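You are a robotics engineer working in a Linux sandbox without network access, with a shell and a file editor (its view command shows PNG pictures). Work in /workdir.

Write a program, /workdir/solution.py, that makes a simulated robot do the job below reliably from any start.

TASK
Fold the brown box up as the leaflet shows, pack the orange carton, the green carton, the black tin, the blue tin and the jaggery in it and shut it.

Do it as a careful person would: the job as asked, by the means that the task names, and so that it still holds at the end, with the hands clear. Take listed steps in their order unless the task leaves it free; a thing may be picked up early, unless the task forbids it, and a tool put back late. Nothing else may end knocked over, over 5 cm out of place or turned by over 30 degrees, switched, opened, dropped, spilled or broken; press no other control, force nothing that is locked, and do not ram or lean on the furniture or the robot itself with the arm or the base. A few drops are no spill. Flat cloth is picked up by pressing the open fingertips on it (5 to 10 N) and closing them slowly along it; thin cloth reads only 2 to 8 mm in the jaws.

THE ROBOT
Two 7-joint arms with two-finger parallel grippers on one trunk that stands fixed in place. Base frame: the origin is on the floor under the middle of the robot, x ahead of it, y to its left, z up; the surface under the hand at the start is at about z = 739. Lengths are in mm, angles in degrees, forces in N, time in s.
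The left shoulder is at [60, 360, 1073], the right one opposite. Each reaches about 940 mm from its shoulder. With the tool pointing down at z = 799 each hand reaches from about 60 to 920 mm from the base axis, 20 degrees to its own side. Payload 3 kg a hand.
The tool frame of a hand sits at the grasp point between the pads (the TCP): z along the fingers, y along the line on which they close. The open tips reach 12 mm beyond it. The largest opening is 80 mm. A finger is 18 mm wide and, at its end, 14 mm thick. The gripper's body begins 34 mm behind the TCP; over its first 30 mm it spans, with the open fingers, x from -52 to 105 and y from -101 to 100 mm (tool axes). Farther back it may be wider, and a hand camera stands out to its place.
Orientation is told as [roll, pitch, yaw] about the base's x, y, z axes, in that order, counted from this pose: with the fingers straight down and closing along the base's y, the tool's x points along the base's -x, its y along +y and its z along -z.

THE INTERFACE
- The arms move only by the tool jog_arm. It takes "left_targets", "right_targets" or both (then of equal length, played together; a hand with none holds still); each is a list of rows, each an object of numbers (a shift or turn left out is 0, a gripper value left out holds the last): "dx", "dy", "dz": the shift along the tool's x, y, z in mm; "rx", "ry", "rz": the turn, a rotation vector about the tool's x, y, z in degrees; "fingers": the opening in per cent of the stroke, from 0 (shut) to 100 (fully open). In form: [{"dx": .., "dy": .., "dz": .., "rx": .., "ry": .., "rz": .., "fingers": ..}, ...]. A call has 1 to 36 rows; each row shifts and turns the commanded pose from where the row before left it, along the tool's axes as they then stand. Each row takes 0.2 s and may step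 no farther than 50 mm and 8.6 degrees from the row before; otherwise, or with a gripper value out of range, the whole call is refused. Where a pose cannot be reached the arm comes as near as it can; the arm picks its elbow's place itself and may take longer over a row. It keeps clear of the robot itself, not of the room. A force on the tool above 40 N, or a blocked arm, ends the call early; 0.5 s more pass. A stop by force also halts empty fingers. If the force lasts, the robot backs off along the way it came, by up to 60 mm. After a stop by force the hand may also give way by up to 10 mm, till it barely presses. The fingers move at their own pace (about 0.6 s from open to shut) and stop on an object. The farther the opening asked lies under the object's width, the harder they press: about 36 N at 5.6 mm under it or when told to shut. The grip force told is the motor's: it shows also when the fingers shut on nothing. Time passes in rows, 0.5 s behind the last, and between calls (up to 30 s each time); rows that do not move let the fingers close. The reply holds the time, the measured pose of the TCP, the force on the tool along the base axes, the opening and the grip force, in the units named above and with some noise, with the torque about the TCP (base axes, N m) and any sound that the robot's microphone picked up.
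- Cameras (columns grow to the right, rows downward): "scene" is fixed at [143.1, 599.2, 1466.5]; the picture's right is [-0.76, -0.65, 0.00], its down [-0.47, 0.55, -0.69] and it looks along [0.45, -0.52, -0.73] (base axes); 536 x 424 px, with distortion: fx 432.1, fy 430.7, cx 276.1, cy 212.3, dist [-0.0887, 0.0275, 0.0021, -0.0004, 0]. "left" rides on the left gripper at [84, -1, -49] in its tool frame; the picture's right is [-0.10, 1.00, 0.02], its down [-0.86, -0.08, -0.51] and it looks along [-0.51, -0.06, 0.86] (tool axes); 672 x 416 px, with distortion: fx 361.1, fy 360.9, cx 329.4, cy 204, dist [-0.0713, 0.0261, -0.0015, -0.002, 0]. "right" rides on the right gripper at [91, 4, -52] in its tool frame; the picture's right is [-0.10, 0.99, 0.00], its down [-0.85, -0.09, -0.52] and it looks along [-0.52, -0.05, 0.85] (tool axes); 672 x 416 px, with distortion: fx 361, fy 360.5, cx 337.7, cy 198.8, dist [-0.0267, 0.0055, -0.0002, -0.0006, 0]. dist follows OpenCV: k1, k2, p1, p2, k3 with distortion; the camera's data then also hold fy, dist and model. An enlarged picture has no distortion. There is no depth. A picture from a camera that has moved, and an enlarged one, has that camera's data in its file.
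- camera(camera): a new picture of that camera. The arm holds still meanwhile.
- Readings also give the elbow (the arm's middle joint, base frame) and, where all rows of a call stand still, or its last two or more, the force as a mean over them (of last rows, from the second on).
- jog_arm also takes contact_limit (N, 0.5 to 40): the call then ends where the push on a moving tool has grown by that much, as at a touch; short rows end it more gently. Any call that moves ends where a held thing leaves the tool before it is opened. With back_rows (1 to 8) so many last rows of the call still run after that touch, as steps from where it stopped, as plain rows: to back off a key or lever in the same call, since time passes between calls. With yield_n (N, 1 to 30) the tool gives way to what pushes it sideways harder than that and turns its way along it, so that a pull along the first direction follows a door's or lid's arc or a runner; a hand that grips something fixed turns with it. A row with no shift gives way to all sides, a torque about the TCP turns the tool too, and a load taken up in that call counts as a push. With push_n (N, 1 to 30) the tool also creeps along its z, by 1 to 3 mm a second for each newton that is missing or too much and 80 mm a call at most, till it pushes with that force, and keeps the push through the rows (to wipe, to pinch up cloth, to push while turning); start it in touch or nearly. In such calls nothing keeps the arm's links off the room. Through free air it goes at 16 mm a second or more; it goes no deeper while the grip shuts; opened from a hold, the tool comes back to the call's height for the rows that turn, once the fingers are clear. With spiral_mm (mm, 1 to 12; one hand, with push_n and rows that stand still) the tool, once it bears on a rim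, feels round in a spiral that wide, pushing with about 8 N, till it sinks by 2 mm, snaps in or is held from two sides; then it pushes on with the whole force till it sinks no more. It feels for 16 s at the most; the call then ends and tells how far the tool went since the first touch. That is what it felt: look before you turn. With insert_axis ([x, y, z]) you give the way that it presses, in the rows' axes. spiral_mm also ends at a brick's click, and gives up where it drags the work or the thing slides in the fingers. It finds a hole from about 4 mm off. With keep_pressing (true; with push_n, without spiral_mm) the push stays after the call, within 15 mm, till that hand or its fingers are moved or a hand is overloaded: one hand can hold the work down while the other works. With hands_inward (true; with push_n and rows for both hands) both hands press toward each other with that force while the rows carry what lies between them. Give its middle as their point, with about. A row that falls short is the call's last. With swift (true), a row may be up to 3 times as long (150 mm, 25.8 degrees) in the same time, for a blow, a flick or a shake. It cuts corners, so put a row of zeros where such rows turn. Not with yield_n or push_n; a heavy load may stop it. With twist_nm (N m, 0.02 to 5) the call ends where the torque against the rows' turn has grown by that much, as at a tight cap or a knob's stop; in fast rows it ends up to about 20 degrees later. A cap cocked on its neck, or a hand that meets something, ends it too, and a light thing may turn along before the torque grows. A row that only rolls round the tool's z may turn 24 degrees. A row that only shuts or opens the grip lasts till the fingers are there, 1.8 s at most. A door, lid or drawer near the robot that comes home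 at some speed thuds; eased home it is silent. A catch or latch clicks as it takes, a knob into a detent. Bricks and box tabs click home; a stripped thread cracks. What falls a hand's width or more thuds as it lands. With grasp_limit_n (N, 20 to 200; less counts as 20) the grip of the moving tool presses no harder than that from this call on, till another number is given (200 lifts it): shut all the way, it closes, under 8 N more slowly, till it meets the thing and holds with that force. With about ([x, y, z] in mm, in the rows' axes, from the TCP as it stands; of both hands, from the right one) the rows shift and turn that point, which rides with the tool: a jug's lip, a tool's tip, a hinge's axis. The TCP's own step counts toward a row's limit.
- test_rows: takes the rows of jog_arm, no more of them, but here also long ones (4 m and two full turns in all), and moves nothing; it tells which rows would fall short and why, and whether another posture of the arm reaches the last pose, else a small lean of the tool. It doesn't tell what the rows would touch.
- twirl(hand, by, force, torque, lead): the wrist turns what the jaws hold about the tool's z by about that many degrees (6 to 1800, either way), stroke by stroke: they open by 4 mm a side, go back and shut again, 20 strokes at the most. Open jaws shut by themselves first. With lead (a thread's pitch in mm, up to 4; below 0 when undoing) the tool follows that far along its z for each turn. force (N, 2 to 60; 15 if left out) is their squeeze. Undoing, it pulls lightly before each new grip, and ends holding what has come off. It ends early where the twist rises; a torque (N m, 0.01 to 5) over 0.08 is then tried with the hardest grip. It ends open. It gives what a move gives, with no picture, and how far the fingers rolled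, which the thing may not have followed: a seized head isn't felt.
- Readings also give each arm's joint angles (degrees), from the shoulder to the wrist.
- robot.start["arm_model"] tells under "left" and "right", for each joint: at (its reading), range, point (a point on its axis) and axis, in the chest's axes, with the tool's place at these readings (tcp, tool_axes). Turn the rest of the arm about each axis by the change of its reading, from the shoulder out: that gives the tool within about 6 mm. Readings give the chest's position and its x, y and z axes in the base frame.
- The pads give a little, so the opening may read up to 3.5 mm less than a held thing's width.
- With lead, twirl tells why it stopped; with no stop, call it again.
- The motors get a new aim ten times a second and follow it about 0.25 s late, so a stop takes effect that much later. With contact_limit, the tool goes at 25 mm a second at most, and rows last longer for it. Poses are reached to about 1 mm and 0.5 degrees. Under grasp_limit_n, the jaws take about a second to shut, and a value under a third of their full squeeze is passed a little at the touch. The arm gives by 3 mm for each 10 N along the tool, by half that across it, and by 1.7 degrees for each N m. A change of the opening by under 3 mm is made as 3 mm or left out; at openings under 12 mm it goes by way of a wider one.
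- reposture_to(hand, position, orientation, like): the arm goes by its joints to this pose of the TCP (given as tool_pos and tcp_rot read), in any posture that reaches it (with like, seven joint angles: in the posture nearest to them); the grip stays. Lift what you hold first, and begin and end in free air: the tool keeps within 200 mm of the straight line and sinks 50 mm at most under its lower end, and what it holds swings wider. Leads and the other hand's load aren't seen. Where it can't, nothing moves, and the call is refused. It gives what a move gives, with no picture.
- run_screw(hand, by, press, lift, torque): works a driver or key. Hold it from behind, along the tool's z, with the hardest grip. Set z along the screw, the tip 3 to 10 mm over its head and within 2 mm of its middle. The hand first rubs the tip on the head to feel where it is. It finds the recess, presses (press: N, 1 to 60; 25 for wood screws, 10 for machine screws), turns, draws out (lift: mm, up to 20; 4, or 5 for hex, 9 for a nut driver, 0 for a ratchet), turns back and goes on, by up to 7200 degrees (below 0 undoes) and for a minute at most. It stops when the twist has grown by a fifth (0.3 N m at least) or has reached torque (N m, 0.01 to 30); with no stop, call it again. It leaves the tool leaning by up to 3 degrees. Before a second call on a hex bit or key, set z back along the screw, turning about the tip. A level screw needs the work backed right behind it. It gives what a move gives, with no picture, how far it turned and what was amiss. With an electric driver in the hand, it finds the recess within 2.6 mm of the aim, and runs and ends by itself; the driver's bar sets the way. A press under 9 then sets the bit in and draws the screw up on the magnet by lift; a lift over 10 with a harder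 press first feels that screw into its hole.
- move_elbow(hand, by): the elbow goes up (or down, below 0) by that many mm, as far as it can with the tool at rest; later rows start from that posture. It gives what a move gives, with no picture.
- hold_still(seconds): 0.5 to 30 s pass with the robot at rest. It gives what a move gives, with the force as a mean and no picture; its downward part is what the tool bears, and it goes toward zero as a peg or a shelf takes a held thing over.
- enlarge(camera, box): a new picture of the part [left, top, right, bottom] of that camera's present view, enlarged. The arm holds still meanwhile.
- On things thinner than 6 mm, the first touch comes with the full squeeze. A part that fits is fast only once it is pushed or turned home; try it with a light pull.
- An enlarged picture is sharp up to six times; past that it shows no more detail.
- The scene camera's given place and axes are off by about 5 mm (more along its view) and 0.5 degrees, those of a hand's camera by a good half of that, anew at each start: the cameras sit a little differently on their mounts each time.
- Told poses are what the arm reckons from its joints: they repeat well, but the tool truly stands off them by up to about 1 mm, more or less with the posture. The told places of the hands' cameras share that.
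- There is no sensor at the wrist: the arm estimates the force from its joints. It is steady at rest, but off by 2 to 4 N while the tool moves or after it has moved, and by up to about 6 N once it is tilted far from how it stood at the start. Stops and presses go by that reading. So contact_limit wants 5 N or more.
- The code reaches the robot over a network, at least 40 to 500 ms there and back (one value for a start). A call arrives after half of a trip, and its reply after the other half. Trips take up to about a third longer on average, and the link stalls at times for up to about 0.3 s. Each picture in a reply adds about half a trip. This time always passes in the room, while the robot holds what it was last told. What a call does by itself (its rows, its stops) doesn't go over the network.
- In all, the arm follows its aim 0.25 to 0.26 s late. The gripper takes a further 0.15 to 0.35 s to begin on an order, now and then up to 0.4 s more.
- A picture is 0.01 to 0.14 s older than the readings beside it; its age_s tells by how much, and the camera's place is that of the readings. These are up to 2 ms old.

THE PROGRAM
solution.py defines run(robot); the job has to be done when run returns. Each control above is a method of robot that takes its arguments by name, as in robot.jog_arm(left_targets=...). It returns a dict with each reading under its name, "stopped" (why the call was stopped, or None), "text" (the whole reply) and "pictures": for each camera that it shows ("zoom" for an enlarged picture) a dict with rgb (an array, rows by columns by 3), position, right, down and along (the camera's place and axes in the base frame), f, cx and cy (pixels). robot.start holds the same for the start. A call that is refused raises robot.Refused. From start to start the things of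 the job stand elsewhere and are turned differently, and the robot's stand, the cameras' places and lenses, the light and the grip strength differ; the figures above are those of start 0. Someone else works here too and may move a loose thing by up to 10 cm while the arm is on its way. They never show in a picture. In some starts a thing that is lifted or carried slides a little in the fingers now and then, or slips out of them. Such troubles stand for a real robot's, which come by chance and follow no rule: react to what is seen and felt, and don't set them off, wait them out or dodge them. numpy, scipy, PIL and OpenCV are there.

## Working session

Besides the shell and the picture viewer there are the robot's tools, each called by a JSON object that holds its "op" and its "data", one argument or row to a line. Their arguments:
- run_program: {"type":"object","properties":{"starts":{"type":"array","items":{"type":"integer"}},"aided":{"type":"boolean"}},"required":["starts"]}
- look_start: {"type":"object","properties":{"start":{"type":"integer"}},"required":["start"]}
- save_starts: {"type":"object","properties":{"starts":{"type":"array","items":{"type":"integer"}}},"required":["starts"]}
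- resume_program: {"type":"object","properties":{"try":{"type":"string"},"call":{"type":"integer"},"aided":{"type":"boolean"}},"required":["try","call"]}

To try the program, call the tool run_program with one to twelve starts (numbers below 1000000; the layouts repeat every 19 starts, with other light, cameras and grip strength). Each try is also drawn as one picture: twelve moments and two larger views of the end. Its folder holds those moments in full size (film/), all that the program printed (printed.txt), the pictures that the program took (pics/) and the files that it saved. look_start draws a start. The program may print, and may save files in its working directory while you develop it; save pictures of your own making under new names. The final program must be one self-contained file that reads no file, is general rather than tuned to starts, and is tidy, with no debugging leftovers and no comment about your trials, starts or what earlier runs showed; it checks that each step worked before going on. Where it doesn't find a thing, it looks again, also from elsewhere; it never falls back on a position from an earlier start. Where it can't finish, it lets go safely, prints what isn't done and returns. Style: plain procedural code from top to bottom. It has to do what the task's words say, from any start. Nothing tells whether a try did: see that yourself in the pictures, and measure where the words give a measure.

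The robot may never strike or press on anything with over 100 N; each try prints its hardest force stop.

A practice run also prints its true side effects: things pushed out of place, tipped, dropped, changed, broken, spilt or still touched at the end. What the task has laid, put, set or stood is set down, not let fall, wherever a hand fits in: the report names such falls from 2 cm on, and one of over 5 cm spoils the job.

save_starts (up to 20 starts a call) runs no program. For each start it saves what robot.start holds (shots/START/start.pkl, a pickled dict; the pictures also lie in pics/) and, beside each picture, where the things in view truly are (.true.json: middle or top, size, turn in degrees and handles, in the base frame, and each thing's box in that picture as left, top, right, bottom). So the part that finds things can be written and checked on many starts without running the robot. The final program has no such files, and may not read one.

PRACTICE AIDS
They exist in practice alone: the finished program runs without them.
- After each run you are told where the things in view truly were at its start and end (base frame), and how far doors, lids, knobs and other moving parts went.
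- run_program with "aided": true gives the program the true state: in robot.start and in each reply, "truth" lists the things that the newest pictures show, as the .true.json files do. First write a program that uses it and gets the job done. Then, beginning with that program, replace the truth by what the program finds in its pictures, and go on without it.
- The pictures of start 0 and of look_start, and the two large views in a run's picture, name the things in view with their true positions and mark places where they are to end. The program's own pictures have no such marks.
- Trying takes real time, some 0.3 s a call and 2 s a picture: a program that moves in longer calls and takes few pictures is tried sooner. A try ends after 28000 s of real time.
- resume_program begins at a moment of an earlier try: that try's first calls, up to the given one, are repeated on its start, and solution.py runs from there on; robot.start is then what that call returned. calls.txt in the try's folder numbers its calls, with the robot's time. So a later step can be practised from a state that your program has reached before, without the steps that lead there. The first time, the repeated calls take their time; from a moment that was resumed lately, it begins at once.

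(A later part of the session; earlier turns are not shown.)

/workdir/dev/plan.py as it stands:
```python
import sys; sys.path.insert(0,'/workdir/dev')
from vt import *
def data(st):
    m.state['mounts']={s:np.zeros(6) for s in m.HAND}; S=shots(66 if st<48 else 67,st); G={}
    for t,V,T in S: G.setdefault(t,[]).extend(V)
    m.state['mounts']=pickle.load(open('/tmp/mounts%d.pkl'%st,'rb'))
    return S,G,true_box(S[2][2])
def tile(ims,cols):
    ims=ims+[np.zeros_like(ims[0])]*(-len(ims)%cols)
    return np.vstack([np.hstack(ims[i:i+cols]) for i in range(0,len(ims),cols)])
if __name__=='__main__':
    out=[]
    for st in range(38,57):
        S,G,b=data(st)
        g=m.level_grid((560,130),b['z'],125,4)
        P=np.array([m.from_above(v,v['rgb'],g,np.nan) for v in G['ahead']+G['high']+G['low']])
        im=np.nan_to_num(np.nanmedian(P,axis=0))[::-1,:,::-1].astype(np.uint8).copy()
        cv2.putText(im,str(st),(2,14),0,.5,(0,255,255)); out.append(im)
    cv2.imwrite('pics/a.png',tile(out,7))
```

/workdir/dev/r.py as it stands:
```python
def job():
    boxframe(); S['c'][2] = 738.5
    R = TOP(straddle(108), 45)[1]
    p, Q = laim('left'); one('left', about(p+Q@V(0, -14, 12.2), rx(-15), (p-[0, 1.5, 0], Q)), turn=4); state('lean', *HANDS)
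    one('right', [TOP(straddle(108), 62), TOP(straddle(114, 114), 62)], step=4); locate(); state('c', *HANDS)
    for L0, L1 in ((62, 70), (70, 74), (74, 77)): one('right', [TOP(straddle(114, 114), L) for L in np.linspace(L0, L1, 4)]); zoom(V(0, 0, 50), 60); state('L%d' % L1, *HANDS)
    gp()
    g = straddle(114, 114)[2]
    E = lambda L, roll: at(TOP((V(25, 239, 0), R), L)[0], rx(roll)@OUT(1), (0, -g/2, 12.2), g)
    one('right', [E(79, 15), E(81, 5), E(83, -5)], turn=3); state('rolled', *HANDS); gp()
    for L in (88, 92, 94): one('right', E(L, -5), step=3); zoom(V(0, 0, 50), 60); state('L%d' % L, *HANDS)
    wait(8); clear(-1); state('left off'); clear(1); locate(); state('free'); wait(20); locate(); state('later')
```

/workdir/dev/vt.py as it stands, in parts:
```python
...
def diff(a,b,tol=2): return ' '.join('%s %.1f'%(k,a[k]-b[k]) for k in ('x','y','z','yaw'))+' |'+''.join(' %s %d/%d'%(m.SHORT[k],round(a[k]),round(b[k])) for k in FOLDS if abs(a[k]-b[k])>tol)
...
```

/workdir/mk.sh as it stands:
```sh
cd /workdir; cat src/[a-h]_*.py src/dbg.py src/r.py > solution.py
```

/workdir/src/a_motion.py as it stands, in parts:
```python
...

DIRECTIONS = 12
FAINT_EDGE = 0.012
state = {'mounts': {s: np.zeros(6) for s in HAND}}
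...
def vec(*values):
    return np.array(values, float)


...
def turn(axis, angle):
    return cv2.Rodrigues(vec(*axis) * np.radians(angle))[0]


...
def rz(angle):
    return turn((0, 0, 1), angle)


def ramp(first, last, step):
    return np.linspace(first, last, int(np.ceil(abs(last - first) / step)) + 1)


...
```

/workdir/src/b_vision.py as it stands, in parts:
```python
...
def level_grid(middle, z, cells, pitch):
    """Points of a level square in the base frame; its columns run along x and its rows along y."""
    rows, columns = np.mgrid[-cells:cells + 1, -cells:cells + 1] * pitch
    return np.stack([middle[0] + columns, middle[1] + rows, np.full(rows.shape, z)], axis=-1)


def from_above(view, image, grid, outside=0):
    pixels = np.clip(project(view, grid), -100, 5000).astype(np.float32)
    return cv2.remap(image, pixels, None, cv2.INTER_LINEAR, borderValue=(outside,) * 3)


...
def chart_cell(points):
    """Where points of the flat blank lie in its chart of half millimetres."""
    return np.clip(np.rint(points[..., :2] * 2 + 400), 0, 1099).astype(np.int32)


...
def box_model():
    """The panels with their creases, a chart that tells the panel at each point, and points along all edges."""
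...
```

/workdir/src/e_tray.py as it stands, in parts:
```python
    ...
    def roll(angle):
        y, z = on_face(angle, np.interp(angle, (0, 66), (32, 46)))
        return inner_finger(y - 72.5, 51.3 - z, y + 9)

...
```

View /workdir/pics/a.png

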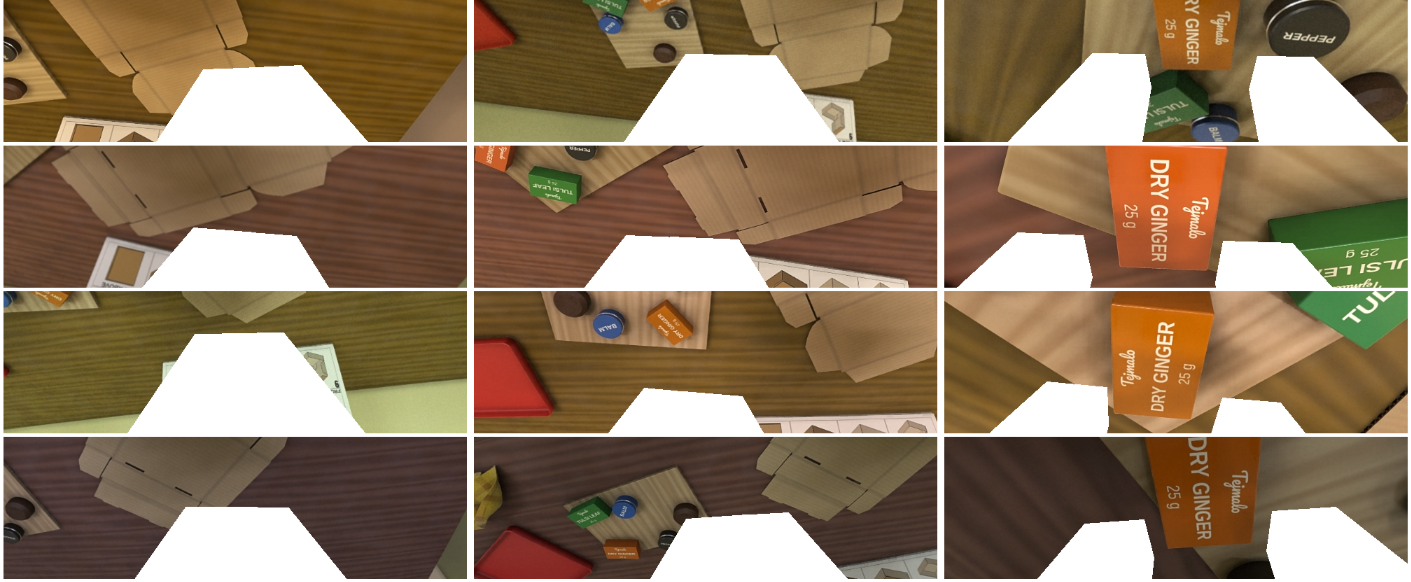

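```bash
cd /workdir && cat > src/d_place.py <<'E'
# ---------------------------------------------------------------- the working place

def map_table(views):
    """The room to the nearest thing at each cell of the table's map, and the table's near edge as a place and a turn."""
    grid = level_grid(MAP_MIDDLE, state['origin'][2], MAP_CELLS, MAP_PITCH)
    cells = chart_cell((grid - state['origin']) @ rz(state['yaw']))
    off_blank = MAP_PITCH * ndimage.distance_transform_edt(box_model()[1][cells[..., 1], cells[..., 0]] == 255)
    plans = np.ma.masked_invalid([np.log(from_above(view, cv2.blur(view['rgb'], (3, 3)), grid, np.nan) + 10) for view in views])
    plans -= np.ma.median(plans[:, off_blank == 0], axis=1)[:, None, None]
    plans[:, (off_blank < 8) | (grid[..., 0] < STAND_FRONT + 20)] = np.ma.masked

    steps = np.ma.median(np.abs(np.roll(plans, 2, axis=2) - np.roll(plans, -2, axis=2)).mean(axis=3), axis=0).filled(0)
    edges = [(x, angle) for x in ramp(STAND_FRONT, state['origin'][0] - 30, 4) for angle in ramp(-30, 30, 0.7)]
    along = ramp(-450, 450, 10)[:, None] * (0, 1, 0)
    x, angle = max(edges, key=lambda edge: np.minimum(map_value(steps, along @ rz(edge[1]).T + (edge[0], state['origin'][1], 0)), 0.3).sum())
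    edge = vec(x, state['origin'][1], 0), rz(angle)[:, 0]

    on_table = (grid - edge[0]) @ edge[1] > 15
    shade = plans.mean(axis=3).min(axis=0)
    taken = ndimage.binary_opening(on_table & (shade > 0.55 * np.ma.median(shade[on_table & (off_blank < 100)])).filled(False), iterations=2)
    taken = ndimage.binary_closing(np.pad(taken, 9, 'edge'), iterations=8)[9:-9, 9:-9] | (grid[..., 0] < STAND_FRONT)
    return MAP_PITCH * (ndimage.distance_transform_edt(~taken) - ndimage.distance_transform_edt(taken)), edge


def map_value(chart, points):
    columns, rows = np.moveaxis((points[..., :2] - MAP_MIDDLE) / MAP_PITCH + MAP_CELLS, -1, 0)
    return ndimage.map_coordinates(chart, [rows, columns], order=1, mode='nearest')


def plan_slide(room, edge):
    """A way for the blank to its working place, as rows of x, y and turn, that keeps it on the table and off other things."""
    def placed(way, points):
        return np.array([points @ rz(yaw).T + (x, y, 0) for x, y, yaw in way])

    def faults(values):
        way = values.reshape(-1, 3)
        inside = (placed(way, vec((0, -72, 0), (0, 60, 0))) - edge[0]) @ edge[1]
        return np.r_[0.5 * (np.diff(np.vstack([start, way]), axis=0) * (1, 1, 4)).ravel() * 0.3,
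                     0.5 * np.maximum(30 - map_value(room, placed(way, outline)).min(axis=1), 0),
                     np.maximum((30, 60) - inside, 0).ravel(),
                     np.maximum(20 - map_value(room, placed(way[-1:], HANDS_ROOM)), 0).ravel(),
                     0.3 * np.maximum(70 - inside[-1, 0], 0),
                     10 * (way[-1] - WORKING_PLACE) / WORKING_LEEWAY,
                     15 * ((way[-1] - WORKING_PLACE) / WORKING_LEEWAY) ** 3]

    start, outline = vec(*state['origin'][:2], state['yaw']), box_model()[4]
    return least_squares(faults, np.linspace(start, WORKING_PLACE, 13)[1:].ravel(), max_nfev=60).x.reshape(-1, 3)


E
python - <<'E'
p='/workdir/src/a_motion.py'; s=open(p).read()
s=s.replace("DIRECTIONS = 12","""STAND_FRONT = 180                                   # how far the robot's own stand reaches ahead
MAP_MIDDLE, MAP_CELLS, MAP_PITCH = (600, 130), 100, 5
WORKING_PLACE, WORKING_LEEWAY = (475, 160, -76), (55, 50, 7)    # x, y and turn at which both arms reach all of the box
HANDS_ROOM = np.array([(180, -60, 0), (180, 0, 0), (180, 70, 0), (155, -140, 0), (155, 140, 0), (-180, 325, 0), (70, 320, 0)])

DIRECTIONS = 12""")
open(p,'w').write(s)
E
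sh mk.sh; cat > dev/plan2.py <<'E'
import sys; sys.path.insert(0,'/workdir/dev')
from plan import *
from multiprocessing import Pool
def go(st):
    S,G,b=data(st); m.state.update(origin=m.vec(b['x'],b['y'],b['z']),yaw=b['yaw']); V=G['ahead']+G['high']+G['low']
    t0=time.time(); room,edge=m.map_table(V); t1=time.time(); way=m.plan_slide(room,edge); t2=time.time()
    g=m.level_grid(m.MAP_MIDDLE,b['z'],167,3)
    im=np.nan_to_num(np.nanmedian([m.from_above(v,v['rgb'],g,np.nan) for v in V],axis=0))[:,:,::-1].astype(np.uint8).copy()
    im[np.abs(m.map_value(room,g))<5]=(0,0,255); im[np.abs((g-edge[0])@edge[1])<2]=(255,255,0)
    O=m.box_model()[4][~m.box_model()[3]]; cl=[]
    for k,(x,y,a) in enumerate(way):
        P=O@m.rz(a).T+(x,y,0); cl.append(m.map_value(room,P).min())
        if k%4==3:
            for u,w in (P[:,:2]-m.MAP_MIDDLE)/3+167: cv2.circle(im,(int(u),int(w)),int(k==11),(0,255,0) if k==11 else (255,255,255),-1)
    im=im[::-1].copy(); cv2.putText(im,str(st),(2,14),0,.5,(0,255,255))
    return im,'%d %.1f %.1f goal %s clear %.0f end %.0f hands %.0f edge %.0f'%(st,t1-t0,t2-t1,way[-1],min(cl),cl[-1],m.map_value(room,m.HANDS_ROOM@m.rz(a).T+(x,y,0)).min(),(m.vec(x,y,0)-edge[0])@edge[1])
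if __name__=='__main__':
    with Pool(2) as p: R=p.map(go,range(38,57))
    print('\n'.join(r[1] for r in R)); cv2.imwrite('pics/a.png',tile([r[0] for r in R],5))
E
OMP_NUM_THREADS=1 python -W ignore dev/plan2.py
```

```text
38 0.2 0.1 goal [473.2 160.5 -76.2] clear 80 end 100 hands 199 edge 259
39 0.3 0.1 goal [479.6 160.9 -76. ] clear 106 end 106 hands 206 edge 270
40 0.3 0.1 goal [477.5 158.  -74.8] clear 103 end 103 hands 208 edge 237
41 0.2 0.1 goal [475.1 155.9 -76.8] clear 100 end 102 hands 199 edge 212
42 0.3 0.1 goal [481.6 160.5 -74.5] clear 107 end 107 hands 213 edge 266
43 0.2 0.1 goal [471.2 163.  -75.7] clear 36 end 98 hands 199 edge 284
44 0.3 0.1 goal [481.1 160.9 -75.3] clear 107 end 107 hands 210 edge 270
45 0.3 0.1 goal [481.2 162.  -76.8] clear 108 end 108 hands 205 edge 282
46 0.3 0.1 goal [483.2 162.  -75.8] clear 110 end 110 hands 211 edge 284
47 0.2 0.1 goal [477.6 164.1 -74.8] clear 104 end 104 hands 208 edge 302
48 0.2 0.1 goal [476.2 157.1 -75.7] clear 103 end 103 hands 204 edge 226
49 0.2 0.1 goal [473.4 158.3 -76.1] clear 79 end 100 hands 200 edge 236
50 0.2 0.1 goal [470.4 162.4 -76.1] clear 29 end 97 hands 197 edge 277
51 0.3 0.1 goal [482.  164.2 -74.1] clear 108 end 108 hands 215 edge 306
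52 0.2 0.1 goal [472.3 164.4 -75.8] clear 52 end 99 hands 200 edge 300
53 0.2 0.1 goal [474.  155.6 -76.4] clear 85 end 101 hands 199 edge 208
54 0.2 0.1 goal [477.3 157.8 -76.1] clear 104 end 104 hands 203 edge 234
55 0.3 0.1 goal [481.1 162.  -76.4] clear 108 end 108 hands 207 edge 282
56 0.2 0.1 goal [473.5 164.3 -75.5] clear 85 end 100 hands 202 edge 301
```

View /workdir/pics/a.png

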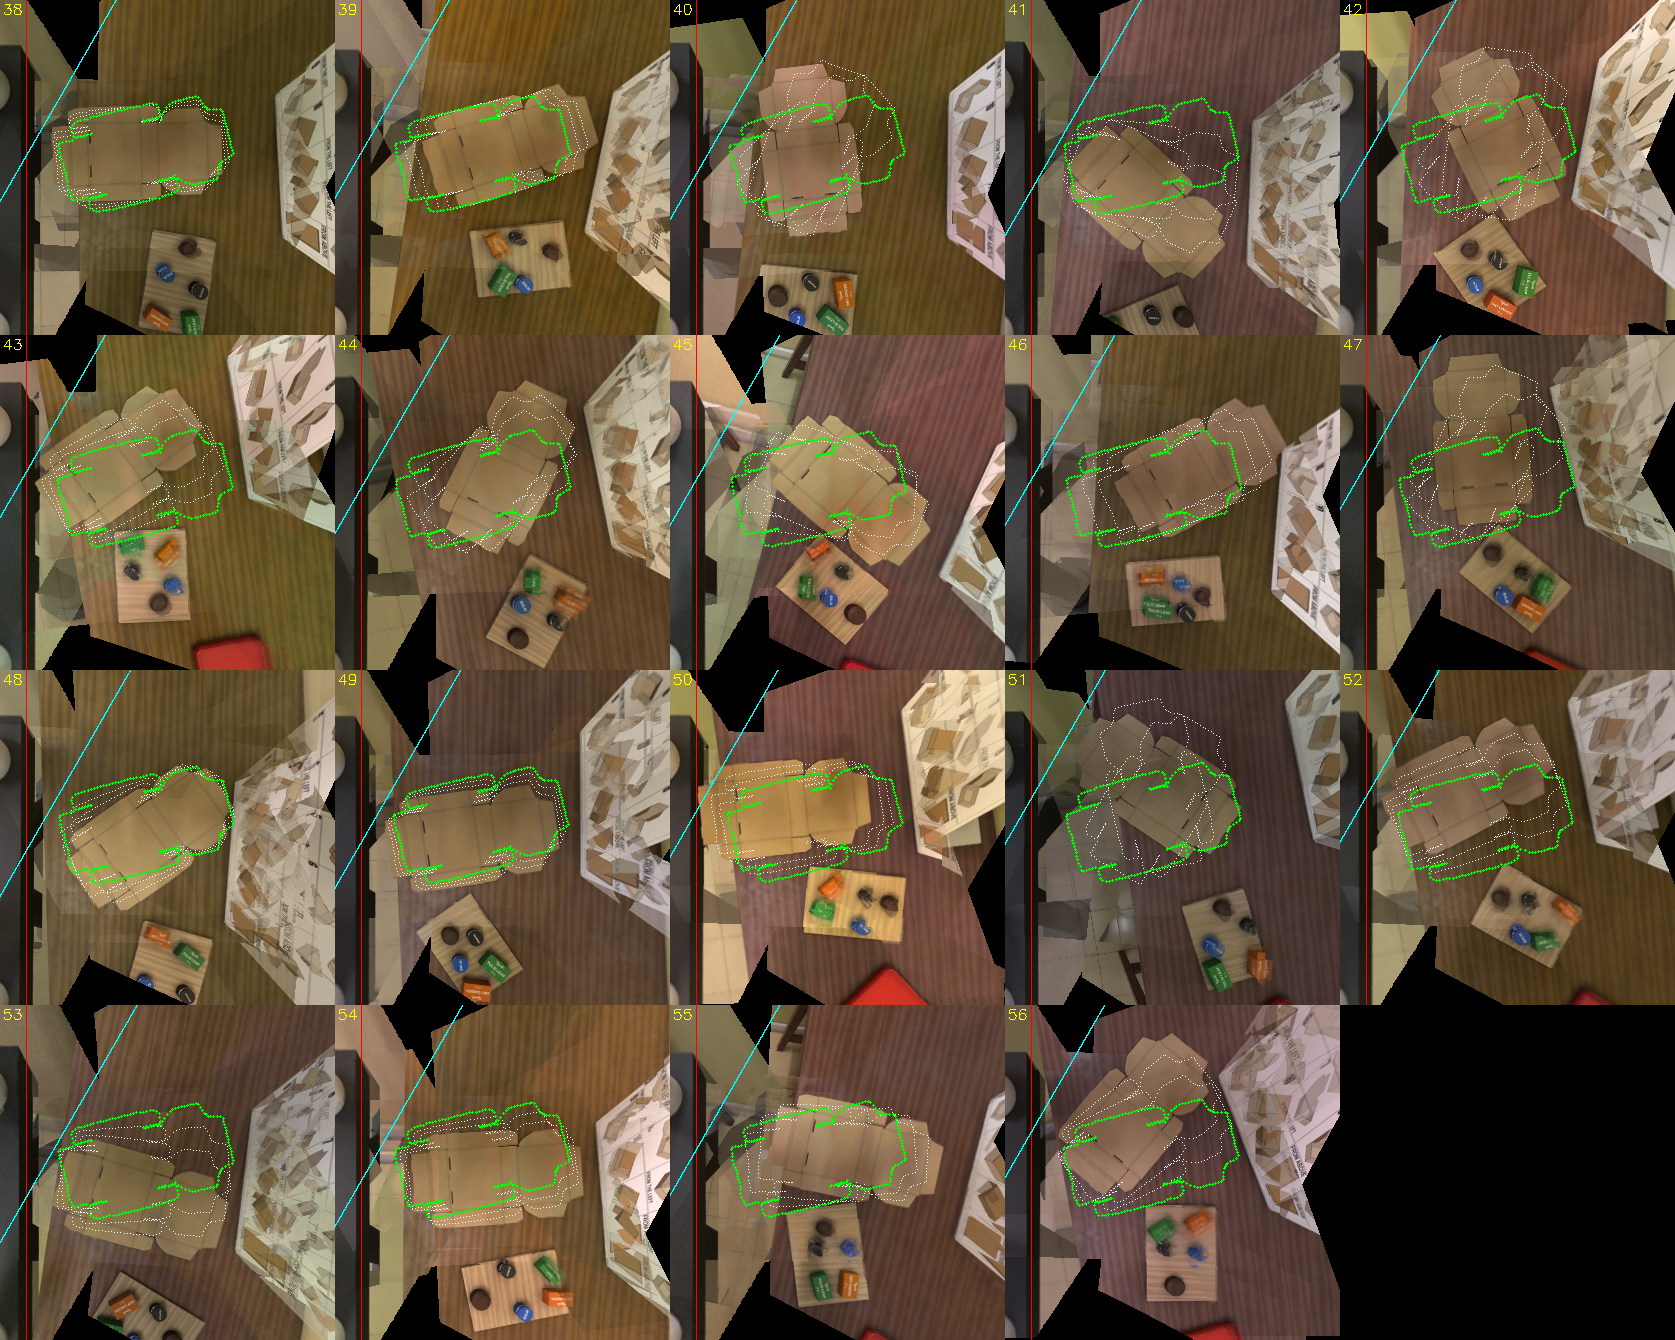

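```bash
cd /workdir && sed -i "s/cv2.blur(view\['rgb'\], (3, 3))/cv2.GaussianBlur(view['rgb'], (5, 5), 0)/" src/d_place.py && sh mk.sh && OMP_NUM_THREADS=1 python -W ignore dev/plan2.py
```

```text
38 0.2 0.3 goal [499.3 182.8 -76.6] clear 24 end 24 hands 36 edge 287
39 0.3 0.1 goal [479.4 161.  -76. ] clear 30 end 86 hands 51 edge 145
40 0.2 0.1 goal [477.5 158.  -74.8] clear 31 end 103 hands 130 edge 140
41 0.2 0.2 goal [475.1 156.1 -76.8] clear 30 end 40 hands 30 edge 199
42 0.3 0.4 goal [471.9 164.4 -74.4] clear 23 end 28 hands 25 edge 180
43 0.2 0.6 goal [497.  182.2 -79.9] clear 7 end 7 hands 11 edge 285
44 0.3 0.5 goal [521.5 191.3 -74.9] clear -24 end -24 hands 27 edge 235
45 0.3 0.4 goal [416.7 124.9 -81.2] clear -53 end -53 hands 17 edge 205
46 0.3 0.3 goal [499.5 161.3 -75.6] clear 29 end 62 hands 27 edge 130
47 0.2 1.0 goal [465.5 170.8 -73.7] clear -28 end -28 hands -31 edge 205
48 0.2 0.6 goal [450.1 160.8 -75.5] clear 25 end 25 hands 22 edge 225
49 0.2 0.3 goal [472.5 164.4 -76.4] clear 27 end 31 hands 20 edge 260
50 0.2 0.2 goal [461.6 204.9 -78. ] clear 29 end 38 hands 14 edge 199
51 0.3 0.3 goal [532.2 192.9 -73.3] clear 105 end 142 hands 108 edge 89
52 0.2 0.3 goal [461.7 198.9 -75.5] clear 31 end 31 hands 16 edge 170
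53 0.2 0.1 goal [474.1 156.  -76.4] clear 29 end 41 hands 38 edge 201
54 0.2 0.4 goal [500.6 171.9 -75.4] clear 27 end 28 hands 19 edge 200
55 0.3 1.0 goal [465.3 128.5 -75.7] clear -57 end -57 hands -7 edge 253
56 0.2 1.0 goal [458.5 203.1 -79.4] clear 10 end 11 hands 12 edge 247
```

View /workdir/pics/a.png

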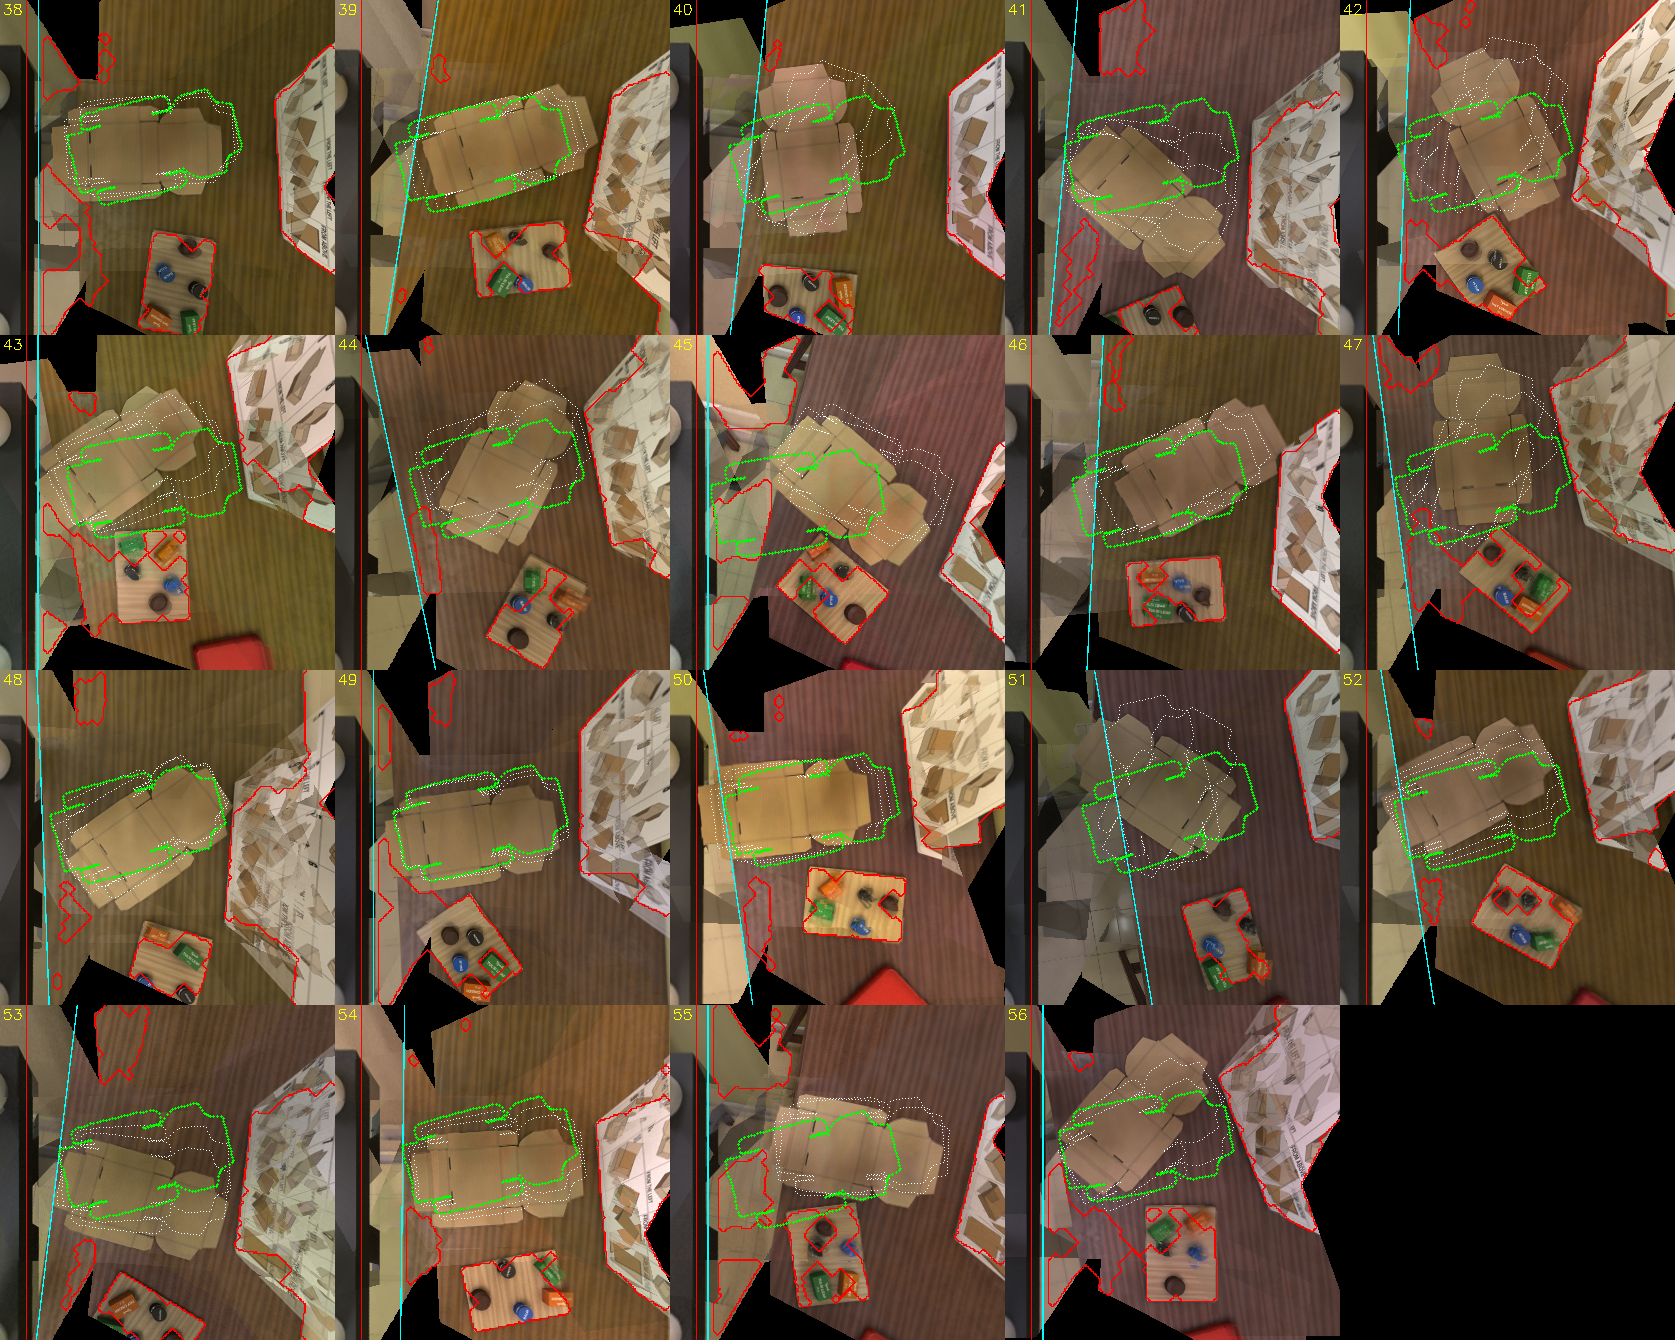

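```bash
cd /workdir && sed -i "s/^STAND_FRONT = 180 /STAND_FRONT = 210 /" src/a_motion.py && sed -i "s/STAND_FRONT + 20)\]/STAND_FRONT + 15)]/" src/d_place.py && sh mk.sh && cat > /tmp/a.py <<'E'
import sys; sys.path.insert(0,'/workdir/dev')
from plan import *
from scipy import ndimage
from multiprocessing import Pool
def go(st):
    S,G,b=data(st); m.state.update(origin=m.vec(b['x'],b['y'],b['z']),yaw=b['yaw']); V=G['ahead']+G['high']+G['low']
    room,edge=m.map_table(V)
    grid = m.level_grid(m.MAP_MIDDLE, b['z'], 100, 5)
    cells = m.chart_cell((grid - m.state['origin']) @ m.rz(b['yaw']))
    off = 5 * ndimage.distance_transform_edt(m.box_model()[1][cells[..., 1], cells[..., 0]] == 255)
    plans = np.ma.masked_invalid([np.log(m.from_above(v, cv2.GaussianBlur(v['rgb'], (5, 5),0), grid, np.nan) + 10) for v in V])
    plans -= np.ma.median(plans[:, off == 0], axis=1)[:, None, None]
    on=(grid - edge[0]) @ edge[1] > 15; ims=[]
    for sh in (plans.mean(axis=3).min(axis=0),plans[...,1].min(axis=0)):
        q=(sh/np.ma.median(sh[on&(off>8)&(off<100)])).filled(2)
        pal=np.array([(255,255,255),(0,255,255),(0,140,255),(0,0,220),(160,0,100),(90,40,0),(0,0,0)],np.uint8)
        im=pal[np.digitize(q,(.15,.3,.45,.6,.75,1.99))]; im[np.abs((grid-edge[0])@edge[1])<3]=(0,255,0); im=im[::-1].copy(); cv2.putText(im,str(st),(80,14),0,.5,(0,255,0)); ims.append(im)
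    return np.hstack(ims)
with Pool(2) as p: cv2.imwrite('pics/a.png',tile(p.map(go,range(38,57)),4))
E
OMP_NUM_THREADS=1 python -W ignore /tmp/a.py
```

```text
(no output)
```

View /workdir/pics/a.png

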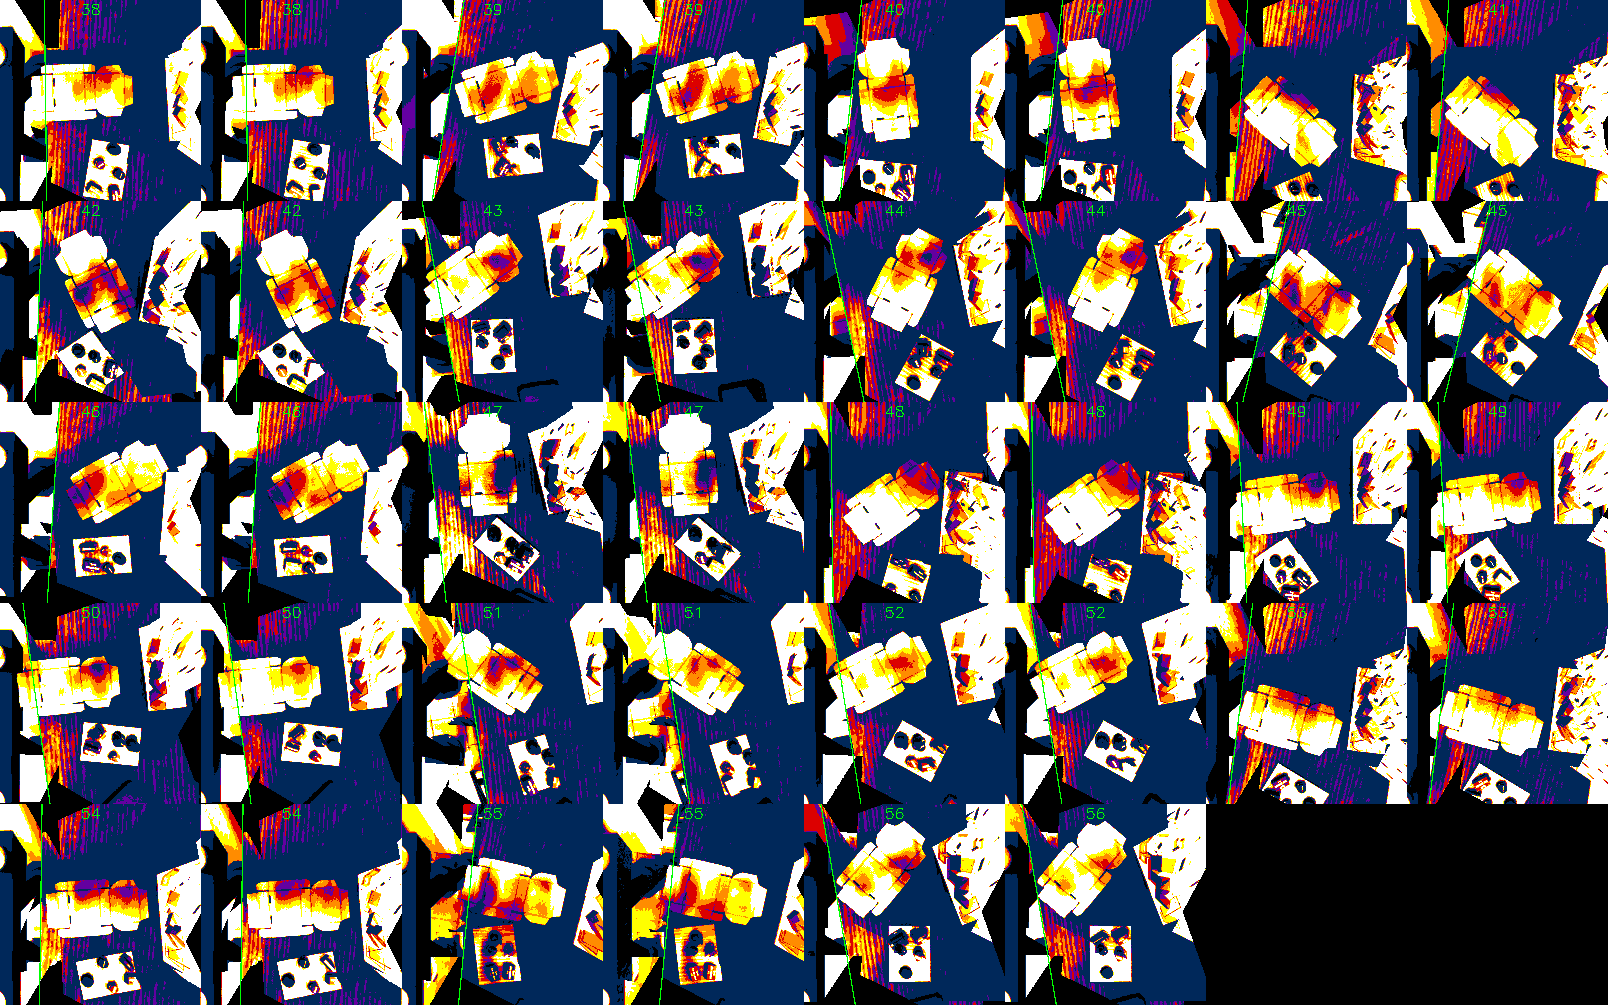

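```bash
cd /workdir && python - <<'E'
p='/workdir/src/d_place.py'; s=open(p).read()
a=s.index("    plans -= np.ma.median"); b=s.index("def map_value")
s=s[:a]+'''    plans[:, (off_blank < 8) | (grid[..., 0] < STAND_FRONT + 15)] = np.ma.masked
    steps = [np.ma.median(np.roll(plans, 1, axis) - np.roll(plans, -1, axis), axis=0).filled(0) for axis in (2, 1)]
    steps = np.abs(steps).mean(axis=3)

    lines = [(vec(x, state['origin'][1], 0), rz(angle)) for x in ramp(STAND_FRONT, state['origin'][0] - 30, 3) for angle in ramp(-30, 30, 0.6)]
    along = ramp(-450, 450, 10)[:, None]
    place, axes = max(lines, key=lambda line: np.clip(map_value(steps[0], line[0] + along * line[1][:, 1]), 0.04, 0.3).sum())

    outlines = (np.hypot(*steps) > 0.2) & ((grid - place) @ axes[:, 0] > 20)
    parts, _ = ndimage.label(outlines[2:-2, 2:-2], np.ones((3, 3)))
    outlines = np.pad((parts > 0) & (np.bincount(parts.ravel())[parts] > 20), 12)
    taken = ndimage.binary_erosion(ndimage.binary_fill_holes(ndimage.binary_dilation(outlines, iterations=9)), iterations=9)[10:-10, 10:-10]
    taken |= grid[..., 0] < STAND_FRONT - 20
    return MAP_PITCH * (ndimage.distance_transform_edt(~taken) - ndimage.distance_transform_edt(taken)), (place, axes[:, 0])


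'''+s[b:]
open(p,'w').write(s)
E
sh mk.sh && OMP_NUM_THREADS=1 python -W ignore dev/plan2.py
```

```text
38 0.3 0.1 goal [473.2 160.5 -76.2] clear 70 end 85 hands 53 edge 144
39 0.4 0.3 goal [479.2 161.  -75.9] clear 29 end 74 hands 41 edge 145
40 0.4 0.1 goal [478.1 158.  -74.8] clear 92 end 94 hands 116 edge 137
41 0.3 0.3 goal [466.2 157.4 -76.7] clear 29 end 29 hands 26 edge 188
42 0.4 0.3 goal [462.4 170.6 -74.7] clear 24 end 28 hands 19 edge 169
43 0.3 0.5 goal [423.1 219.4 -73.2] clear 22 end 27 hands -1 edge 149
44 0.5 0.1 goal [481.1 160.9 -75.3] clear 31 end 70 hands 68 edge 191
45 0.4 0.4 goal [519.7 207.6 -74.5] clear 28 end 28 hands 9 edge 90
46 0.5 0.2 goal [499.2 173.3 -75.6] clear 28 end 59 hands 28 edge 129
47 0.4 0.5 goal [515.1 214.5 -81.1] clear -16 end -16 hands -8 edge 259
48 0.3 0.4 goal [513.3 148.  -74.7] clear -6 end -6 hands 42 edge 280
49 0.3 0.1 goal [473.4 158.6 -76.1] clear 29 end 32 hands 22 edge 196
50 0.2 0.2 goal [435.3 205.8 -72.5] clear 28 end 34 hands 10 edge 166
51 0.4 0.2 goal [529.2 189.7 -73.4] clear 89 end 129 hands 91 edge 93
52 0.3 0.2 goal [438.9 188.8 -76.8] clear 24 end 24 hands 17 edge 143
53 0.3 0.1 goal [470.9 156.1 -76.4] clear 30 end 30 hands 27 edge 196
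54 0.3 0.1 goal [477.3 157.8 -76.1] clear 40 end 68 hands 65 edge 174
55 0.4 0.3 goal [533.2 218.4 -78.5] clear 29 end 39 hands 5 edge 78
56 0.3 0.5 goal [471.3 211.9 -81.4] clear -10 end -10 hands 4 edge 211
```

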